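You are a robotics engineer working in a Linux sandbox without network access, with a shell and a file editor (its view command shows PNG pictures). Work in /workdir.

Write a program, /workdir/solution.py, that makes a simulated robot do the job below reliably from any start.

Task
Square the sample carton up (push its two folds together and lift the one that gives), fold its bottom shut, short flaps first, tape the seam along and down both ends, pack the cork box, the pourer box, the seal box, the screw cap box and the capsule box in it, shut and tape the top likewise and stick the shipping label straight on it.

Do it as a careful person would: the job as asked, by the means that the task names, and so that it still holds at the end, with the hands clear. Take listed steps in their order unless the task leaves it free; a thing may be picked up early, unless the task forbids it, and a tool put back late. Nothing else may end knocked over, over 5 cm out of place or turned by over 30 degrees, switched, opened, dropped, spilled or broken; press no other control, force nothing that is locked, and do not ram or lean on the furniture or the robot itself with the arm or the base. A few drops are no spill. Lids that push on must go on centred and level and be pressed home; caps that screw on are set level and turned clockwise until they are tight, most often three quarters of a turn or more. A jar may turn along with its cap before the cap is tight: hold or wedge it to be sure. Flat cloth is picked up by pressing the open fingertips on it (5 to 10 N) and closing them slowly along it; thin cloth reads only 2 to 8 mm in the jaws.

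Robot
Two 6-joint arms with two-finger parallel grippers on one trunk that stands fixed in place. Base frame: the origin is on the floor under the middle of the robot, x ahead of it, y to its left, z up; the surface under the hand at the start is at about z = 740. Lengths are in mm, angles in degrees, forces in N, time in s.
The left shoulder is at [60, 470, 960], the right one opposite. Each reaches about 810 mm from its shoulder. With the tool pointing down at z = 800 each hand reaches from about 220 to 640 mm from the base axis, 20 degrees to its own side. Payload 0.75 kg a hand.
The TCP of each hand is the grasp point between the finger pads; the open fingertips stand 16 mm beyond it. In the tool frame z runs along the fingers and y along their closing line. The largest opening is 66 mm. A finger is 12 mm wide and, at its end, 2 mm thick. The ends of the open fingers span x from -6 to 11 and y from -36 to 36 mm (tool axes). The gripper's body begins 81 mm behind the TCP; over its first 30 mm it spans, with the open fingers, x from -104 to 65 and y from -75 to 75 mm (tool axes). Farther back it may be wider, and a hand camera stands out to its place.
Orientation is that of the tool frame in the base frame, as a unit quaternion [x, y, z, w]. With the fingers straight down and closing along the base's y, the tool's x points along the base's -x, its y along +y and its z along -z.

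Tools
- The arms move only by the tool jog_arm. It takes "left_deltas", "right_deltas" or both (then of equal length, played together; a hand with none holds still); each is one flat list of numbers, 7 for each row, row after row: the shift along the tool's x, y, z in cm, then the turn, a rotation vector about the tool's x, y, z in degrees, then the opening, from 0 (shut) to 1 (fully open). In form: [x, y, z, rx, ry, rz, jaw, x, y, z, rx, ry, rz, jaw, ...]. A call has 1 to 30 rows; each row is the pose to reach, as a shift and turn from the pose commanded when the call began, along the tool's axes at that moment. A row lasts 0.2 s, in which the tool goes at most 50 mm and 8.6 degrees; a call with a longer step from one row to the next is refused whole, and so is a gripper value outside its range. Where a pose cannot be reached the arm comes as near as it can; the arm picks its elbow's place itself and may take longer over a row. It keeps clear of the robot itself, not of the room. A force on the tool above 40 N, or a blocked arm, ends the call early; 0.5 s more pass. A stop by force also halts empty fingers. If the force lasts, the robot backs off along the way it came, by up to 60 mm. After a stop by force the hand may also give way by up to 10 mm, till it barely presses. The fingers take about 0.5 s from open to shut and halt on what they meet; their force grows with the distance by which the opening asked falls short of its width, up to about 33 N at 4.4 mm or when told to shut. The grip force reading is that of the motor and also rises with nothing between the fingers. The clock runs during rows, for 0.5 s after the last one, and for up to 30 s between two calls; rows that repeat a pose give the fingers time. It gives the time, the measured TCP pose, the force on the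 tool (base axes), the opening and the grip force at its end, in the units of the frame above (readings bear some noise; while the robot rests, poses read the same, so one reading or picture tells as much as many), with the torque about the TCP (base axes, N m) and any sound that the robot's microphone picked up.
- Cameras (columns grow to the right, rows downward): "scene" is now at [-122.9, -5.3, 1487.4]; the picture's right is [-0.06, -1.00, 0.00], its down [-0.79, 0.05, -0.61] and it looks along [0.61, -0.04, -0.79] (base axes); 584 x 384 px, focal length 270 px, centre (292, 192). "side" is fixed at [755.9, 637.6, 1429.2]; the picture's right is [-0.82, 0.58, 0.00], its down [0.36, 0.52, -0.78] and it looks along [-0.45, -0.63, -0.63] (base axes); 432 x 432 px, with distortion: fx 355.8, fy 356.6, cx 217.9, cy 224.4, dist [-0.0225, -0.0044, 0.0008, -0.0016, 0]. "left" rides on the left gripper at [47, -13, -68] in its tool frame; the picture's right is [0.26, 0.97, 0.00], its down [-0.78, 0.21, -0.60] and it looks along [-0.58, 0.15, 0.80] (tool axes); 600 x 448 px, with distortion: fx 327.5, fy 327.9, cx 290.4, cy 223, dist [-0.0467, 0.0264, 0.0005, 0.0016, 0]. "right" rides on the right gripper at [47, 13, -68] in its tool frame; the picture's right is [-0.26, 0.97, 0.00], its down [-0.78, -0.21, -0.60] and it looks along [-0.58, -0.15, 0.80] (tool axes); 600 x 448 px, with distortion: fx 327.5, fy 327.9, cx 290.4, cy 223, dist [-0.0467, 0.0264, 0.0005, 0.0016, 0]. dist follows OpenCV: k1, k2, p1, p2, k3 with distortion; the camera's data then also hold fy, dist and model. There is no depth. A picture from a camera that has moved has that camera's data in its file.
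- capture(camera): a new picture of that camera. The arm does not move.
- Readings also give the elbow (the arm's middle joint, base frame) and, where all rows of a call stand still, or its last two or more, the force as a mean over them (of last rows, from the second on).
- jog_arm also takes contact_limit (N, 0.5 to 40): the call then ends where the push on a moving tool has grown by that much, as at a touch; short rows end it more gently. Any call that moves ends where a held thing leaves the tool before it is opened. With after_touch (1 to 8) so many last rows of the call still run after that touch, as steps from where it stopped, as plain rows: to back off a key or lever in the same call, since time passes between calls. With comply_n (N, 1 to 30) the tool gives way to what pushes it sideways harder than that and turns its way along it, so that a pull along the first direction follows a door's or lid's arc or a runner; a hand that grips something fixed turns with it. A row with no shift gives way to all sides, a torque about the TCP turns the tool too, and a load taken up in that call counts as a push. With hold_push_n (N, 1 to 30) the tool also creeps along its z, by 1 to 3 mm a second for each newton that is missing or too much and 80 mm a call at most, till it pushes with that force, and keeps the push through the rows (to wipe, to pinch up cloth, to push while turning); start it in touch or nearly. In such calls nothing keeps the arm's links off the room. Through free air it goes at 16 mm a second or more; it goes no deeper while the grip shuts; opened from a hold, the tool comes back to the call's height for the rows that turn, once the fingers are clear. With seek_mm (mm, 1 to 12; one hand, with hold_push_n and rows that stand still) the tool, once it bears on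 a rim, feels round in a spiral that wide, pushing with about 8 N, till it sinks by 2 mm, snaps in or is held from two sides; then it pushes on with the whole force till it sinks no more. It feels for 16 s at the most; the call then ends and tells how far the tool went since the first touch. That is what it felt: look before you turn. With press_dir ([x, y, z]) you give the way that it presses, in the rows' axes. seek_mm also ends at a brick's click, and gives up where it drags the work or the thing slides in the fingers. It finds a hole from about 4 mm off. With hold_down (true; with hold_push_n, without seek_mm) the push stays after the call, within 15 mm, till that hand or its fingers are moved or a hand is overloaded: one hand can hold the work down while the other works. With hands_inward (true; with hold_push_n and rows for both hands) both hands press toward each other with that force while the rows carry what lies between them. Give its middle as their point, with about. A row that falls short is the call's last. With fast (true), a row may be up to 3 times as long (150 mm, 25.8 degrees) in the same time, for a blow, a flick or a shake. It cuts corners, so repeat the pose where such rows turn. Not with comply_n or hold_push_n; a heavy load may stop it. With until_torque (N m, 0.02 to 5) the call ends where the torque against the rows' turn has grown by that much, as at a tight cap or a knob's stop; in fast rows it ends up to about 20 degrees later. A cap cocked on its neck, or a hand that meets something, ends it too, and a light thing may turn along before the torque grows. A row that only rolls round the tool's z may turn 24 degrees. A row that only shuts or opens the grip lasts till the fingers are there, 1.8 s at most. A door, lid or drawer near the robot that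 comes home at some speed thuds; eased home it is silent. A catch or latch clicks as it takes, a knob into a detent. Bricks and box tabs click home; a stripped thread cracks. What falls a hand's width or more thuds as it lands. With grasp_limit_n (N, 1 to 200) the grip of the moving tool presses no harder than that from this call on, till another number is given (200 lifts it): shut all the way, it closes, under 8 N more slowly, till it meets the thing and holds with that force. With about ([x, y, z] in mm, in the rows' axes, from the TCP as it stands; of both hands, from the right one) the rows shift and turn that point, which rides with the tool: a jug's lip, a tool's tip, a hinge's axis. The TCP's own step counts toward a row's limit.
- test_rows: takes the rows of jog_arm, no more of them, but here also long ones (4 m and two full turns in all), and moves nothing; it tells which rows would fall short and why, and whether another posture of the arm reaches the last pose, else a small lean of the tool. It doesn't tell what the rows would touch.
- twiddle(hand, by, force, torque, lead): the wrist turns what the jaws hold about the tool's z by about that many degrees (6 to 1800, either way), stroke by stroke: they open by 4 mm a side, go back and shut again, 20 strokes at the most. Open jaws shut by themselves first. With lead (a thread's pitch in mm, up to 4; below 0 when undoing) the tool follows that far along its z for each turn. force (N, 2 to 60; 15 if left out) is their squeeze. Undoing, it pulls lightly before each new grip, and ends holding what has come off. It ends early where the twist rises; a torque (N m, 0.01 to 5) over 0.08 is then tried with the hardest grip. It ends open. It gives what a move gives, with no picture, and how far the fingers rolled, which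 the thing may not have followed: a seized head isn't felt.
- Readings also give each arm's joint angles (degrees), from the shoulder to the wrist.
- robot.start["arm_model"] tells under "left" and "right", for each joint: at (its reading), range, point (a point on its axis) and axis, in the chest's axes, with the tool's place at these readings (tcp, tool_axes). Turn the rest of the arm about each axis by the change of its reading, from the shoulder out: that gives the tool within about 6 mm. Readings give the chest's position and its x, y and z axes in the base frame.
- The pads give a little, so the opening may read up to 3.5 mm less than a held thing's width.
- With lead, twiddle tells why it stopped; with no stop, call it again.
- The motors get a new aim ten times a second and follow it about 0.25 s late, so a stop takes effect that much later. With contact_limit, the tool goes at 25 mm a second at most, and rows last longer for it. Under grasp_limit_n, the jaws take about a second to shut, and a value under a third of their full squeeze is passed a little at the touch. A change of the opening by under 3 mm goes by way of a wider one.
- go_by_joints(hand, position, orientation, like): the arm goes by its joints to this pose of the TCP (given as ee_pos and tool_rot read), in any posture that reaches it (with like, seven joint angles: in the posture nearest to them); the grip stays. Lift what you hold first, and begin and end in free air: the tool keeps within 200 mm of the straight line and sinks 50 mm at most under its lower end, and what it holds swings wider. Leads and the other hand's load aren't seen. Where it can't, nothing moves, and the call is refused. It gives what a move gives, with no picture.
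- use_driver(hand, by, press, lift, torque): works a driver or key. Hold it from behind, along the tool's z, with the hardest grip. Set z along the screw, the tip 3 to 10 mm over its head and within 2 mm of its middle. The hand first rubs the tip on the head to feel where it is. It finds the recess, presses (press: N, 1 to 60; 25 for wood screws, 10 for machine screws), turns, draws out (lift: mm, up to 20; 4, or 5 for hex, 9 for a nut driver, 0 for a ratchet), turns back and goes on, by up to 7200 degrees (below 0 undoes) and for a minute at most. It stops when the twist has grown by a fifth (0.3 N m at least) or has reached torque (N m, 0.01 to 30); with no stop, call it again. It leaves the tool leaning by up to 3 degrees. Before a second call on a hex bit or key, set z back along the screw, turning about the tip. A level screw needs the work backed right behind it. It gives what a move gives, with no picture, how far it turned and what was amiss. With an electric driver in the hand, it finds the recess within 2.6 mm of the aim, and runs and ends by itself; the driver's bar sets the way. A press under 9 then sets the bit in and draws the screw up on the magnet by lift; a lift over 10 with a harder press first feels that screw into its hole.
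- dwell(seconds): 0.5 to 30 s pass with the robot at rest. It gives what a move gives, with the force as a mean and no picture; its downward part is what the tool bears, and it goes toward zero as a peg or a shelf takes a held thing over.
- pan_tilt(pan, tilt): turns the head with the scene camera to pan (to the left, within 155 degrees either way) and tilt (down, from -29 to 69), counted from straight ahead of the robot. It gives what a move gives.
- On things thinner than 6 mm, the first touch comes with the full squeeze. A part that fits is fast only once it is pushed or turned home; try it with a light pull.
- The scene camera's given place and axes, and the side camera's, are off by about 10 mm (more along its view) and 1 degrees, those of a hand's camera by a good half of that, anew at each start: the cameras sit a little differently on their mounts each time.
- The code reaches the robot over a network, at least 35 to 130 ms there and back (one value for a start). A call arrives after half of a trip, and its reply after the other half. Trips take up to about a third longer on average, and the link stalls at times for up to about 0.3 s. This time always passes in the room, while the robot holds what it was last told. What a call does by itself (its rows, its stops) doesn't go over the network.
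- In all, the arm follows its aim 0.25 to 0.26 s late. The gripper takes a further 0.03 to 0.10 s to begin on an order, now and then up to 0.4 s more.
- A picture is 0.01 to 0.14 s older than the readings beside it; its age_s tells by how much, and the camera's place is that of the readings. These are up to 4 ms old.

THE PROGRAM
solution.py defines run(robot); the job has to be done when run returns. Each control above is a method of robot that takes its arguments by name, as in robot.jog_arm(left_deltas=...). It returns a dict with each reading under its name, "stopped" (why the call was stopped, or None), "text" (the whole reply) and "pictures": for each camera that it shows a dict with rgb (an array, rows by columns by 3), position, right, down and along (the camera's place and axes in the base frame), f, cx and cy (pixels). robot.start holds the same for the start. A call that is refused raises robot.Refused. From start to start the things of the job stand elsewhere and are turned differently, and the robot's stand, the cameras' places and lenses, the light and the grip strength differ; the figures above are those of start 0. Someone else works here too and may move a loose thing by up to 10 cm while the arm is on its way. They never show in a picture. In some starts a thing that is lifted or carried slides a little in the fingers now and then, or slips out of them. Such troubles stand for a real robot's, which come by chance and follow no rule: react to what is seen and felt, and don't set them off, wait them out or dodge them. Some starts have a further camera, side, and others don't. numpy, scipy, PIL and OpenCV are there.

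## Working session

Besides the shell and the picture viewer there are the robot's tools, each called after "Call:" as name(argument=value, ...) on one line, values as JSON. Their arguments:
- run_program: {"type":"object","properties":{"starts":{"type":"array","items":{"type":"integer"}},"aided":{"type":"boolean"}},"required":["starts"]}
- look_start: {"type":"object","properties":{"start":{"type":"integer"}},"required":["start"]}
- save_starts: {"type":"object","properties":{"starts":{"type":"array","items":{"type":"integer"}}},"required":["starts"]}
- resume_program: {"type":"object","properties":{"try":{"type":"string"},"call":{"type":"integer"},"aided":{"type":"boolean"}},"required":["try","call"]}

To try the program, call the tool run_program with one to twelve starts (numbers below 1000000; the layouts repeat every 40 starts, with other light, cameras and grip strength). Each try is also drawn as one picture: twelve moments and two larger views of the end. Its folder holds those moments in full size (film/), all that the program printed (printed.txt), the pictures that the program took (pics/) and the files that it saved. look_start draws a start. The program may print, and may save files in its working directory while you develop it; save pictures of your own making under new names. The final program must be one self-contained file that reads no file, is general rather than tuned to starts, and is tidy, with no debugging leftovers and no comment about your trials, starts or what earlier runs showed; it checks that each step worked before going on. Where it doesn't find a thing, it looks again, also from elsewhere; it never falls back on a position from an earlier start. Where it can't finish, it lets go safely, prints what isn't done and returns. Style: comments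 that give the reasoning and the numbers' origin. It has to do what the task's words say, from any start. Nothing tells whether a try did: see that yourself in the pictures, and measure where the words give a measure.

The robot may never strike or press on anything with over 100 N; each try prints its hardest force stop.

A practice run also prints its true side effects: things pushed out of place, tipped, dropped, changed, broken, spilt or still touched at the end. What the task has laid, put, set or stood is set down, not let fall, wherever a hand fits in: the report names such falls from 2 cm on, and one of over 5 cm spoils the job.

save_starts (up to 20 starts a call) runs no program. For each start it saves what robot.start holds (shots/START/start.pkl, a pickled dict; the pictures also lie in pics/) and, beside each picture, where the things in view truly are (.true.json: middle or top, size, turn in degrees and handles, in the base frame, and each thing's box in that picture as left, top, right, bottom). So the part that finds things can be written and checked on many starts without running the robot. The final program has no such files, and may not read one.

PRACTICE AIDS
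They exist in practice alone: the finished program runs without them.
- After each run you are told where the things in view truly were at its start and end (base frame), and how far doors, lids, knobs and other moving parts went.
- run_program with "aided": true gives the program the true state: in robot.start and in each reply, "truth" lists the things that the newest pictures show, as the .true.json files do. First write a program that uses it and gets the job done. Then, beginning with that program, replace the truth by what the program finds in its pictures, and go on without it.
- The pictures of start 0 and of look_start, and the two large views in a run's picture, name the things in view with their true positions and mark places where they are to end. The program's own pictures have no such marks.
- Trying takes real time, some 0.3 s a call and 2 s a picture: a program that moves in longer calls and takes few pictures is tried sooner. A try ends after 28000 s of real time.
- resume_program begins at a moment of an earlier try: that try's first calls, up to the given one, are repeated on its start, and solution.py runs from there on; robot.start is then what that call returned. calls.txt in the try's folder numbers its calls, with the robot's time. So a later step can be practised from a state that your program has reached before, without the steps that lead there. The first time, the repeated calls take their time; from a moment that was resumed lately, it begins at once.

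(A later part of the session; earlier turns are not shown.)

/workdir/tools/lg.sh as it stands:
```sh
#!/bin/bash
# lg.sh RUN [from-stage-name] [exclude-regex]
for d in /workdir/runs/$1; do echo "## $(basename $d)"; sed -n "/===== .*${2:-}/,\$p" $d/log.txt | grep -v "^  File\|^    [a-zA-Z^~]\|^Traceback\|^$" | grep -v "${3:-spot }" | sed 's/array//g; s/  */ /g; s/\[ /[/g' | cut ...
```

```bash
cd /workdir && W=150 tools/lg.sh 099_start112 square "spot [gcplss]\|watch" | head -40
```

```text
## 099_start112
59 ===== 2 square t 136.2 cpu 12
59 v23 square the carton [380. -60. -100.] 12.0
59 v23 pick screw cap Grip(end=0, tilt=0, lean=0, slack=17) 11.3
65 v25 set the screw cap box aside ((400, 340, 0), Grip(end=0, tilt=0, lean=0, slack=8)) 12.0
74 v29 pick cork Grip(end=0, tilt=0, lean=0, slack=17) 7.5
81 v31 set the cork box aside ((520, 340, 0), Grip(end=0, tilt=0, lean=0, slack=8)) 10.5
92 v35 pick seal Grip(end=1, tilt=-42, lean=0, slack=17) 3.0
100 v37 set the seal box aside ((300, 120, 270), Grip(end=0, tilt=-42, lean=0, slack=8)) 10.0
113 v41 pick seal Grip(end=0, tilt=0, lean=0, slack=17) 10.0
121 v43 set the seal box aside ((300, 280, 90), Grip(end=0, tilt=0, lean=0, slack=8)) 10.0
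129 v47 drag the carton (0, -35, 25, 40, 0) 3.9
129 v47 drag the carton (0, 0, 25, 50, 180) 13.2
137 v50 spot flat carton [512. -160. -120.] 98.6
142 v53 spot flat carton [527. -195. -151.] 88.7
142 v53 drag the carton (70, -35, 0, 40, 180) -72.0
142 v53 trouble there is no way to drag the carton None
147 v54 spot flat carton [527. -196. -151.] 100.0
147 v54 square the carton [380. -60. -100.] 12.0
147 v54 drag the carton (70, -35, 0, 40, 180) -72.1
147 v54 trouble there is no way to drag the carton None
152 v55 spot flat carton [527. -196. -151.] 100.0
152 v55 square the carton [380. -60. -100.] 12.0
152 v55 drag the carton (70, -35, 0, 40, 180) -72.1
152 v55 trouble there is no way to drag the carton None
157 v56 spot flat carton [527. -196. -151.] 100.0
157 v56 square the carton [380. -60. -100.] 12.0
157 v56 drag the carton (70, -35, 0, 40, 180) -72.1
157 v56 trouble there is no way to drag the carton None
162 v57 spot flat carton [527. -196. -151.] 100.0
162 v57 square the carton [380. -60. -100.] 12.0
162 v57 drag the carton (70, -35, 0, 40, 180) -72.1
 ~~~~~~~~~~~~~~~^^
 ~~~~^^
 ~~~~~~~~~~~^^^^^^^^^^^^^^^^^^^^^^^^^^^^^^^^^^^^^^^^^^^^^^^^^^^^^^^^^^^^^^^^^^^^^^^^^^^^^^^^^^^^^^^^^^^^^^^^^^^^^^^^^^^
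arms.Stuck: there is no way to drag the carton
```

```bash
cd /workdir && wc -l src/*.py && cat src/square.py
```

```text
   173 src/arms.py
   109 src/body.py
   125 src/carry.py
   189 src/flaps.py
   293 src/handle.py
   246 src/job.py
   137 src/kin.py
    84 src/label.py
   257 src/look.py
   239 src/pack.py
   153 src/plan.py
    69 src/shapes.py
   220 src/sight.py
   230 src/square.py
  2524 total
from pack import *

# ---- Squaring the flat carton up ----

# A crease keeps only about half of the bend it was given, so the tube is opened past square, to 130 of the 135 degrees it
# can take. To leave the fingers room in the folds it rolls onto its lower inner fold for that. (short walls' angle, roll)
OPENING = [(2, 0), (9, 0), (20, 0), (32, 0), (47, 0), (62, 0), (70, 5), (80, 11), (90, 17), (100, 23), (115, 32), (130, 42),
           (115, 32), (100, 22), (86, 12), (72, 4), (62, 0)]
# Where along the fold the finger goes, and whether its camera is below or above.
FOLD_STYLES = [(v, over) for v in (-10, -35) for over in (0, 1)]
# The hardest push on the folds; friction on the table bears part of it for the left finger.
FOLD_PUSH = {"left": 16, "right": 20}
# How far up its short wall each hand presses the lying tube square; the right one higher, as it has to hold the lean back.
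SQUEEZE_AT = {"left": 122.0, "right": 138.0}
RAISE_STYLES = {h: [(tilt, roll, pitch, last) for pitch in pitches for tilt in (25, 10, 38, 0) for last in (30, 18, 42) for roll in (180, 0)]
                for h, pitches in (("left", (0,)), ("right", (0, 15, 30)))}

def folds(angle, roll):
    """The two outer folds in the flat carton's frame. The left one stays on the table; the right one is the one that gives."""
    R = ry(np.radians(roll))
    return {"left": [120, 0, HINGE] + R @ [-240, 0, 0], "right": [120, 0, HINGE] + R @ [170 * cosd(angle), 0, 170 * sind(angle)]}

def at_fold(F, h, style, angle=2, roll=0, out=0, up=0):
    """The shut fingers' leading edge in the notch between the two cards of this hand's fold; the hand leans away from it."""
    v, over = style
    if h == "left":
        R = ry(-np.radians(max(21, angle - roll - 32))) @ aimed(0, 90, 180 * over)
        edge = dict(x=9 if R[0, 0] > 0 else -1.5)
    else:
        R = ry(np.radians(30)) @ aimed(90, 90, 180 * over)
        edge = dict(x=4, y=-2 * np.sign(R[0, 1]))
    return F @ tip_at(folds(angle, roll)[h] + [SIDE[h] * out, v, up], R, **edge)

def fold_way(F, h, style):
    return [at_fold(F, h, style, out=12, up=45), at_fold(F, h, style, out=10)] + [at_fold(F, h, style, *step) for step in OPENING]

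def lying_middle(F):
    return F @ pose([0, 0, HINGE + 85], rx(np.pi / 2))

def squeezing(F, h, tilt, roll, pitch, angle, out):
    """The clasp on the lying carton, whose short walls stand at this angle: the left hand's lower tip and the right hand's
    tips follow their walls."""
    r = SQUEEZE_AT[h] - 33 * (h == "left")
    T = clasp(h, lying_middle(F), tilt, roll, out)
    T = swung(T, T[:3, 3] + 16 * T[:3, 2], F[:3, 1], -SIDE[h] * pitch)
    return shifted(T, F[:3, :3] @ [r * cosd(angle), 0, r * (sind(angle) - 1) + SQUEEZE_AT[h] - 85])

def rising(F, C):
    """The middle of the carton on its way from lying at F to standing as C; its corners swing 162 mm from that."""
    a, b, yaw = lying_middle(F), middle(C), heading(F[:3, 0])
    frames = [a]
    for f, z in zip(np.linspace(0, 1, 11), (150, 168, 174, 176, 176, 176, 174, 170, 166, 160, 152)):
        g = np.clip(1.4 * f - 0.4, 0, 1)
        frames.append(pose([*(a[:2, 3] + g * (b[:2, 3] - a[:2, 3])), TABLE + z], yawed(yaw + g * (C.yaw - yaw)) @ rx(np.pi / 2 * (1 - f))))
    return frames + [b]

def raise_way(F, C, h, style, angle=55):
    """Close in on the leaning tube with a growing push till it is square, turn it up, set it down and let go."""
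    tilt, roll, pitch, last = style
    steps = [(angle - 8, 24, 0), (angle - 3, 8, 0)] + list(zip(np.linspace(angle, 90, 5), (0, 0, 0, 0, -1), (0.5, 1.5, 2.5, 4, SQUEEZE)))
    way, frames = [Stop(squeezing(F, h, tilt, roll, pitch, a, out), -SIDE[h] * force * F[:3, 0]) for a, out, force in steps], rising(F, C)
    for M, t in zip(frames[1:], np.linspace(tilt, last, len(frames) - 1)):
        way.append(Stop(M @ inv(frames[0]) @ squeezing(F, h, t, roll, pitch, 90, -1), -SIDE[h] * SQUEEZE * M[:3, 0]))
    return way + [Stop(shifted(way[-1].pose, out * SIDE[h] * C.u), FREE) for out in (3, 31)]

def drag_way(h, start, end, style):
    """The shut fingertips pressed on top of the flat carton, near either fold, while it goes from one place to the other."""
    inward, v, azimuth, pitch, roll = style
    point = [-95 + inward / 2, v, 8.5 + inward / 60] if h == "left" else [190 - inward, v, 13.5]
    places = [apply(on_table(x), point) for x in np.linspace(start, end, 5)]
    way = [tip_at(p, aimed(heading(p - SHOULDER[h]) + azimuth, pitch, roll)) for p in places]
    return [shifted(way[0], 45 * UP), *way, shifted(way[-1], 45 * UP)]

DRAG_STYLES = [(inward, v, azimuth, pitch, roll) for inward in (0, 70) for pitch in (65, 50, 80, 40) for v in (0, -35, 35) for azimuth in (0, -25, 25) for roll in (180, 0)]

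class Squarer(Packer):
    def best_fold(self, F, h, room):
        """An arm that lags behind its command by some 60 mm counts as blocked, so it must not be too soft for the push."""
        def rate(style, floor):
            value, T = self.rate(h, fold_way(F, h, style), hand_points(0, 20), room, floor), at_fold(F, h, style)
            pushing = lambda q: fk(h, q + give(h, q, -SIDE[h] * FOLD_PUSH[h] * F[:3, 0], FINGERTIP))
            return least(value, max(floor, -40), [lambda: 57 - gap(T, pushing(ik(h, T)))[0]])

        return best_of(FOLD_STYLES, rate)

    def best_raise(self, F, h, room, angle=52):
        return best_of(RAISE_STYLES[h], lambda style, floor: self.rate(h, poses_of(raise_way(F, self.folding, h, style, angle)), hand_points(66 * CLASP[h]), room, floor))

    def rate_flat(self, x, floor):
        """The reserve for squaring the carton at this place, and for getting it there."""
        F, now, room = on_table(x), self.where["flat carton"], self.room(["flat carton", *BOXES])
        fixtures = Blocks([block for name in ("gun", "label", "leaflet") for block in self.things[name]])
        apart = [fixtures.distance(skin(bulk("flat carton", y), 30)) for y in np.linspace(now, x, 5)]
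        value = min(apart[-1] - 12, self.inside_table(apply(F, corners((-120, 290), (-50, 50), (0,)))) - 10, 99 if min(apart) > min(apart[0] - 2, 8) else -50)
        tube = skin([(pose([0, 0, 0]), [LENGTH, WIDTH + 4, LONG_WALL + 2 * FLAP])], 40)
        checks = [lambda: min(fixtures.distance(apply(M, tube)) for M in rising(F, self.folding)) - 10]
        checks += [lambda h=h, best=best: best(F, h, room)[0] for best in (self.best_fold, self.best_raise) for h in ("right", "left")]
        return least(value, floor, checks)

    def flat_place(self):
        """The place nearest to where it lies at which the carton can be squared, and the reserve there."""
        now = self.where["flat carton"]
        places = [np.array(x, float) for x in product(range(340, 470, 20), range(-220, -40, 20), range(-100, -69, 10))]
        value, x = best_of([now] + sorted(places, key=lambda x: travel(x, now) + 3 * abs(x[2] - now[2])), self.rate_flat, 10)
        self.note("square the carton", x, value)
        if value < -2:
            raise Stuck("there is no way to square the carton")
        return x, value

    def follow_flat(self, views):
        return self.follow("flat carton", "right", views)

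    def flat_frame(self):
        return on_table(self.where["flat carton"])

    def drag(self, end):
        """Two points of touch fix both its place and its turn. Pressed with 4 N, each has about 2.2 N of friction to overcome."""
        def plan():
            way, room = lambda h, style: drag_way(h, self.where["flat carton"], end, style), self.room(["flat carton"])
            return {h: way(h, self.choose("drag the carton", DRAG_STYLES, lambda o, floor: self.rate(h, way(h, o), hand_points(0, 20), room, floor))) for h in HANDS}

        ways = self.approach(plan, dict(left=0.0, right=0.0), self.flat_frame, self.follow_flat)
        moves = {h: ways[h][-2][:3, 3] - ways[h][1][:3, 3] for h in HANDS}
        pull = {h: 2.2 * move / max(np.linalg.norm(move), 10) for h, move in moves.items()}
        self.lead("the flat carton", **{h: [ways[h][1], Stop(push=-4 * UP), Stop(push=-4 * UP + pull[h]), *ways[h][2:-1], Stop(push=-4 * UP), Stop(push=FREE), ways[h][-1]]
                                        for h in HANDS}, step=10, deg=4)
        self.put("flat carton", end)
        self.follow_flat(self.glance(*HANDS))

    def tips(self, style):
        """Where the two leading edges are, by the readings."""
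        return {h: (self.tcp(h) @ inv(at_fold(np.eye(4), h, style[h])) @ [*folds(2, 0)[h] + [0, style[h][0], 0], 1])[:3] for h in HANDS}

    def crack_open(self, height):
        """Push the folds together and lift the right one, with the right finger's edge at this height over the table. Returns
        the carton's frame and the hands' styles and height errors, or None if it stays flat."""
        style = {}

        def plan():
            for h in HANDS:
                style[h] = self.best_fold(self.flat_frame(), h, self.room(["flat carton"]))[1]
            return {h: fold_way(self.flat_frame(), h, style[h])[:1] for h in HANDS}

        self.approach(plan, dict(left=0.0, right=0.0), self.flat_frame, self.follow_flat)
        F = self.flat_frame()
        way = lambda h, *step, **kw: at_fold(F, h, style[h], *step, **kw)
        # The notches are only 2 mm high, finer than the calibration, so both hands first touch the table. With the trailing
        # edge on it, the leading one is 3.8 mm (left) or 2 mm (right) above it: that tells the true heights.
        self.lead("the way to the folds", **{h: way(h, out=12, up=6 - 7.5 * (h == "right")) for h in HANDS}, step=12)
        self.move(**{h: Stop(way(h, out=12, up=-2.5 - 7.5 * (h == "right")), -2 * UP) for h in HANDS}, step=2.5, hold=1)
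        error = {h: min(tip[2] - TABLE - (3.8 if h == "left" else 2.0), 3) for h, tip in self.tips(style).items()}
        up = {"left": error["left"] + 0.3, "right": error["right"] + height - 9.6}
        self.lead("the table", **{h: Stop(way(h, out=11, up=up[h]), FREE) for h in HANDS}, step=6)
        self.lead("the folds", **{h: way(h, out=1 if h == "left" else 4, up=up[h]) for h in HANDS}, step=4)
        self.settle(*HANDS, tol=0.45)
        self.note("heights", (error, {h: apply(inv(F), tip).round(1) for h, tip in self.tips(style).items()}))

        def squeeze(h, force, angle):
            # The left finger is the stop. It stays pressed on the table lest it climb, but within the arm's limit of force.
            return Stop(way(h, angle, up=up[h]), -force * F[:3, 0] if h == "right" else min(force, FOLD_PUSH[h]) * F[:3, 0] - (5 + 0.1 * force) * UP)

        # The flat carton is 410 mm wide: much less between the fingers means that one has slipped off its fold.
        span = lambda: np.linalg.norm(np.subtract(*self.tips(style).values()))
        tell = lambda what: self.note(what, {h: apply(inv(F), tip).round(1) for h, tip in self.tips(style).items()}, span())
        self.lead("the table", left=squeeze("left", 0, 2))
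        for force in (3, 8, 14, FOLD_PUSH["right"]):
            self.lead("the folds", **{h: squeeze(h, force, 2) for h in HANDS}, step=3)
            tell(f"force {force}")
            flat = span()
            if flat < 401:
                break
        else:
            self.watch("squeezed")
            self.lead("the folds", **{h: [squeeze(h, force, 9), squeeze(h, 14, 20)] for h in HANDS}, step=5)
            tell("lifted")
            self.watch("lifted")
            # Opened by 20 degrees, the folds are 6 mm nearer each other; a carton that only tilts keeps its width.
            if 3.5 < flat - span() < 20:
                return F, style, up
            self.lead("the folds", **{h: squeeze(h, 10, 2) for h in HANDS}, step=10)
        self.lead("the folds", **{h: [Stop(way(h, up=up[h]), FREE), way(h, out=12), way(h, out=12, up=45)] for h in HANDS}, step=10)

    def open_up(self, height):
        """Open the tube and bend its folds on to 130 degrees, so that they stay about half open by themselves."""
        opened = self.crack_open(height)
        if not opened:
            return
        F, style, up = opened
        self.gape = 55.0
        stops = {h: [] for h in HANDS}
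        for h, (angle, roll) in product(HANDS, OPENING[3:]):
            ends = folds(angle, roll)
            # The wider it is open, the less push along the diagonal the creases need.
            force = np.interp(angle, [32, 62], [7, 3]) * SIDE[h] * F[:3, :3] @ unit(ends["left"] - ends["right"])
            stops[h].append(Stop(at_fold(F, h, style[h], angle, roll, out=3, up=up[h]), force))
        for part in (slice(0, 3), slice(3, 6), slice(6, 9), slice(9, 13), slice(13, None)):
            self.lead("the carton", **{h: stops[h][part] for h in HANDS}, step=12, deg=4)
            self.watch("rolling")
        self.lead("the carton", **{h: [Stop(shifted(self.want(h), 18 * SIDE[h] * F[:3, 0]), FREE), shifted(self.want(h), F[:3, :3] @ [45 * SIDE[h], 0, 45])] for h in HANDS}, step=12)
        self.follow_lying(self.glance(*HANDS))

    def follow_lying(self, views):
        """Find the lying tube's place and how far it stands open (`gape`)."""
        old = self.where["flat carton"]
        fit = self.fit_carton(views, lambda x: lying_blocks(x[0]), [[*old, self.gape + off] for off in (0, -10, 10, -20, 3 - self.gape)], [12])
        if fit.support < 0.5:
            raise Stuck("the carton is not lying as it should")
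        self.where["flat carton"], self.gape = fit.x[:3], fit.x[3]
        self.things["flat carton"] = [(self.flat_frame() @ T, size) for T, size in lying_blocks(self.gape)]
        return travel(old, fit.x)

    def stand_up(self):
        """Squeeze the tube square between both hands and turn it bottom up."""
        def plan():
            F, room = self.flat_frame(), self.room(["flat carton"])
            return {h: raise_way(F, self.folding, h, self.best_raise(F, h, room, self.gape)[1], self.gape) for h in HANDS}

        ways = self.approach(plan, CLASP, self.flat_frame, self.follow_lying)
        for part, step in ((slice(0, 7), 8), (slice(7, 12), 16), (slice(12, -3), 16), (slice(-3, -2), 8), (slice(-2, None), 10)):
            self.lead("the carton", **{h: ways[h][part] for h in HANDS}, step=step, deg=5)
            self.watch("raising")
        lying = self.things.pop("flat carton")
        self.place(self.folding)
        try:
            self.follow_carton(self.glance(*HANDS))
        except Stuck:
            self.carton, self.things["flat carton"] = None, lying
            del self.things["carton"]
            raise
        del self.where["flat carton"]
```

```bash
cd /workdir && cat src/flaps.py
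```

```text
from square import *

# ---- Folding the flaps ----

# The four flaps' angles when let go: a flap springs back to about 0.6 of (its greatest bend less 12 degrees). After the short
# ones are tucked in; after all are folded; under the tape or a hand; and what a folding that broke off may leave.
TUCKED, SPRUNG, SHUT = (52, 52, 0, 0), (87, 87, 48, 48), (90, 90, 90, 90)
HALF_DONE = [(87, 87, 22, 48), (87, 87, 48, 22), (60, 60, 22, 22), TUCKED]
# A long flap locks against the edge of a short one that is not quite down, so the short ones must be held while it starts.
# Each hand does both: its jaws come astride a long flap, the inner finger pressing the short flap down. At this distance from
# the middle and this pitch, the finger's belly clears the short crease and the jaws' rail clears the long flap.
FINGER_U, FINGER_PITCH = 96.0, 49.0
# Turned in this far, a long flap holds the short ones down; at the second angle it is then free of stress and can be let go.
TURNED, SLACK = 52.0, 21.0
# Where the hands push the long flaps. The right one pushes near the middle, so that it doesn't turn the carton.
PUSH_U = {"left": -FINGER_U, "right": -15.0}

def flap_side(C, h):
    """On which side of the seam this hand works: at the corner that is still a little sharp, so that its push squares the
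    carton. Overturning swaps those corners."""
    return SIDE[h] * (1 if C.rim == BOTTOM_UP else -1)

def fingers_inward(C, h, over, pitch=FINGER_PITCH, roll=0):
    """Tool axes for a hand that comes from its own end of the carton; over: whether its camera is above."""
    return turn(C.u, roll) @ aimed(C.yaw - C.skew + 90 + 90 * SIDE[h], pitch, 180 * over)

def on_short_flap(C, h, over, angle, r, v, off=0, pitch=FINGER_PITCH):
    """The open fingertips on the short flap at this hand's end, r from its crease; the middle between them is at v.
    The push is what the crease's spring (50 to 105 N mm) takes, so the soft arm stays on its way."""
    x = np.interp(angle - pitch, [-15, 15], [9, -4] if over else [-4, 9])
    torque = np.interp(angle, [0, 12, 90], [0, 50, 105]) * (off == 0)
    return Stop(tip_at(C.on_flap(SIDE[h] > 0, angle, r, v, off), fingers_inward(C, h, over, pitch), x), (-SIDE[h] * cosd(angle) * C.u - sind(angle) * UP) * torque / r, 1.0)

def tucking_way(C, h, over):
    """Both open fingertips push the short flap in: one near its middle, one toward the corner that is still a little sharp.
    The flap only fits between the long ones when the corners are square, so it squares the tube as it enters."""
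    def at(angle, off=0):
        D = C.placed(C.x, C.y, C.yaw, np.interp(angle, [0, 20], [C.skew, 0]))
        return on_short_flap(D, h, over, angle, np.interp(angle, [0, 90], [56, 43]), 20 * SIDE[h] * (C.rim == BOTTOM_UP), off, 37)

    return [at(0, 35), at(0, 8)] + [at(angle) for angle in np.linspace(0, 100, 11)] + [at(80), at(55, 1), at(35, 25)]

def on_long_flap(C, h, side, over, angle, r=53.5, off=0, u=None):
    """The left hand's outer fingertip on the long flap on this side, or the right hand's shut ones, leaning out to clear it."""
    R, jaw = (fingers_inward(C, h, over), 1.0) if h == "left" else (fingers_inward(C, h, over, 58, -14 * side), 0.0)
    T = tip_at(C.on_flap(2 + (side > 0), angle, r, u or PUSH_U[h], off), R, x=-4 if over else 9, y=(35 * jaw - 2) * np.sign(side * C.v @ R[:, 1]))
    return Stop(T, (-side * cosd(angle) * C.v - sind(angle) * UP) * (0.5 + angle / 30) * (off == 0), jaw)

def flap_way(C, h, side, over):
    """The jaws come astride the long flap on this side and the inner finger folds the short flap down. They clamp the long
    flap and turn it in, rock it if need be, bring it back to where it is slack and come out, and then push it shut."""
    C, rest, start = C.folded(), min(C.flaps[SIDE[h] > 0] - 10, 50), max(C.flaps[2 + (side > 0)], SLACK)
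    short = lambda angle, off=0: on_short_flap(C, h, over, angle, np.interp(angle, [0, 80], [48, LENGTH / 2 - FINGER_U]), side * WIDTH / 2, off)
    turned = lambda angle: swung(short(91).pose, C.at(0, side * WIDTH / 2, 0), C.u, side * angle)
    long = lambda *at, **kw: on_long_flap(C, h, side, over, *at, **kw)
    if h == "left":
        out = [Stop(shifted(turned(SLACK), 13 * UP), jaw=1.0), long(SLACK, 28, 24)]
    else:
        out = [Stop(shifted(turned(SLACK), 10 * UP), jaw=0.4), Stop(shifted(turned(SLACK), 48 * C.u + 14 * UP)), long(SLACK, off=22, u=145)]
    return dict(short=[Stop(shifted(short(rest, 12).pose, (28 + rest / 3) * SIDE[h] * C.u + 15 * UP)), short(rest, 12)] + [short(a) for a in np.linspace(rest, 91, 10)],
                turn=[Stop(turned(a)) for a in np.linspace(0, TURNED, 4)[1:]],
                rock=[Stop(turned(TURNED - back)) for back in (10, -2, 16, -2, 22, -2)],
                out=[Stop(turned(SLACK), FREE), Stop(turned(SLACK), jaw=0.15), *out],
                long=[long(start, off=15)] + [long(a) for a in np.linspace(start, 90, 8)])

def pressing_way(C):
    """The left hand comes down astride the seam, a fingertip on each long flap. Its camera, below, looks along the seam."""
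    on = on_long_flap(C.folded(), "left", 1, 0, 90, u=-82).pose
    return [Stop(shifted(on, z * UP - back * C.u), -force * UP, 1.0) for back, z, force in ((25, 75, 0), (0, 58, 0), (0, 40, 1), (0, 0, 6), (0, 0, 10))]

class Folder(Squarer):
    def best_flap_style(self, C, h, room):
        poses = lambda style: [stop.pose for part in flap_way(C, h, *style).values() for stop in part]
        return best_of([(flap_side(C, h), over) for over in (0, 1)], lambda style, floor: self.rate(h, poses(style), hand_points(66), room, floor))

    def lagging(self, *hands):
        return max(gap(self.tcp(h), self.want(h))[0] for h in hands)

    def best_tuck(self, C, h, room):
        return best_of((0, 1), lambda over, floor: self.rate(h, poses_of(tucking_way(C, h, over)), hand_points(66), room, floor))

    def tuck(self):
        """Fold both short flaps at once, so that the two pushes cancel."""
        plan = lambda: {h: tucking_way(self.carton, h, self.best_tuck(self.carton, h, self.room(["carton"]))[1]) for h in HANDS}
        self.approach(plan, dict(left=1.0, right=1.0), lambda: self.carton.T, self.follow_carton)
        way = plan()
        for part in (slice(0, 5), slice(5, 9), slice(9, 13), slice(13, None)):
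            self.lead("a short flap", **{h: way[h][part] for h in HANDS}, step=7)
            self.watch("tuck")
        self.place(self.carton.folded(*TUCKED))
        self.follow_carton(self.glance(*HANDS))

    def flap_ways(self):
        C, room = self.carton, self.room(["carton"])
        return {h: flap_way(C, h, *self.best_flap_style(C, h, room)[1]) for h in HANDS}

    def wedged(self):
        """How far the right hand's long flap is behind its aim: by what that hand lags and by what the carton has pushed the left one along."""
        lag = {h: (self.tcp(h) - self.want(h))[:3, 3] for h in HANDS}
        return (lag["right"] - lag["left"]) @ self.carton.v * flap_side(self.carton, "right")

    def sweep(self, h, way, rocking=()):
        """Push a long flap shut. Halfway, a lag of over 12 mm means that it has caught on a short flap's edge. The left hand
        then eases its own flap and turns it in again, which lets the short flaps slip over and under."""
        self.trim[h] = np.zeros(6)
        self.lead("a long flap", **{h: way[:-4]}, step=12)
        self.watch("50")
        for back, forth in zip(rocking[::2], rocking[1::2]):
            if self.wedged() > 12:
                self.lead("a long flap", left=[back, forth], deg=5)
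                self.watch(f"rocked {self.wedged():.0f}")
        if self.lagging(h) < 18:
            self.lead("a long flap", **{h: way[-4:] + [Stop(push=-8 * UP)]}, step=7)
            self.watch("90")
        if self.lagging(h) > 16:
            raise Stuck("the flaps jam")

    def fold_flaps(self):
        """Both hands turn their long flaps in over the short ones. While the left one holds on, and so keeps the short flaps
        down and the carton in place, the right one shuts its flap; then they change parts."""
        self.approach(lambda: {h: way["short"][:1] for h, way in self.flap_ways().items()}, dict(left=1.0, right=1.0), lambda: self.carton.T, self.follow_carton)
        way = self.flap_ways()
        self.lead("a short flap", **{h: way[h]["short"] for h in HANDS}, step=7)
        self.watch("down")
        self.settle(*HANDS, tol=2)
        self.watch("settled")
        # A flap that already leans in slides along the pads as they shut, which ends the call early.
        if self.move(**{h: Stop(jaw=0.0) for h in HANDS}, hold=2):
            self.grip(left=0.0, right=0.0)
        self.watch("clamped")
        if self.lagging(*HANDS) > 14:
            raise Stuck("the long flaps are not between the jaws")
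        self.lead("a long flap", **{h: way[h]["turn"] for h in HANDS}, deg=5)
        self.watch("turned")
        self.place(self.carton.folded(*SPRUNG))
        self.lead("a long flap", left=Stop(push=-5 * UP))
        self.lead("a long flap", right=way["right"]["out"][:3], deg=5, hold=1)
        self.watch("opened")
        try:
            self.sweep("right", way["right"]["out"][3:] + way["right"]["long"], way["left"]["rock"])
        except Stuck:
            self.let_go("right")
            raise
        finally:
            self.move(left=way["left"]["out"][:3], deg=5, hold=1)
        self.sweep("left", way["left"]["out"][3:] + way["left"]["long"])

    def finish_flaps(self):
        """One long flap already holds the short ones down: that one is pressed shut first, and then the other goes freely."""
        plan = lambda: {h: [Stop(shifted(way["long"][0].pose, 45 * UP)), *way["long"]] for h, way in self.flap_ways().items()}
        way = self.approach(plan, dict(left=1.0, right=0.0), lambda: self.carton.T, self.follow_carton)
        left_first = self.carton.flaps[2 + (self.carton.rim == UPRIGHT)] > 40
        for h in HANDS if left_first else HANDS[::-1]:
            self.sweep(h, way[h])

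    def flaps_in_reach(self):
        C, room = self.carton, self.room(["carton"])
        return all(self.best_flap_style(C, h, room)[0] > -3 for h in HANDS)

    def shut_flaps(self, home):
        """Fold the short flaps in and the long ones over them; let go, the long ones spring back halfway. A carton that has
        got out of reach is first carried back to `home`."""
        for _ in range(4):
            try:
                if not self.flaps_in_reach():
                    self.carry(lambda C: shifting(C, home))
                if not any(self.carton.flaps):
                    self.tuck()
                self.finish_flaps() if max(self.carton.flaps[2:]) > 40 else self.fold_flaps()
                self.lead("a long flap", right=[Stop(push=FREE), shifted(self.want("right"), 90 * UP + 40 * self.carton.u)], step=20)
                self.lift_left()
                self.place(self.carton.folded(*SPRUNG))
            except Stuck as trouble:
                self.note("trouble", trouble, None)
                print(f"Folding again, as {trouble}.")
                self.let_go()
            self.follow_carton(self.glance(*HANDS), *{SPRUNG, *HALF_DONE} - {self.carton.flaps})
            if self.carton.flaps == SPRUNG:
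                return
        raise Stuck("the flaps do not fold")

    def press_shut(self):
        plan = lambda: {"left": pressing_way(self.carton)}
        self.lead("the long flaps", **self.approach(plan, dict(left=1.0), lambda: self.carton.T, self.follow_carton), step=8)
        self.place(self.carton.folded(*SHUT))
        self.watch("pressed")

    def lift_left(self):
        self.lead("the flaps", left=[Stop(push=FREE), shifted(self.want("left"), 90 * UP)], step=14)
```

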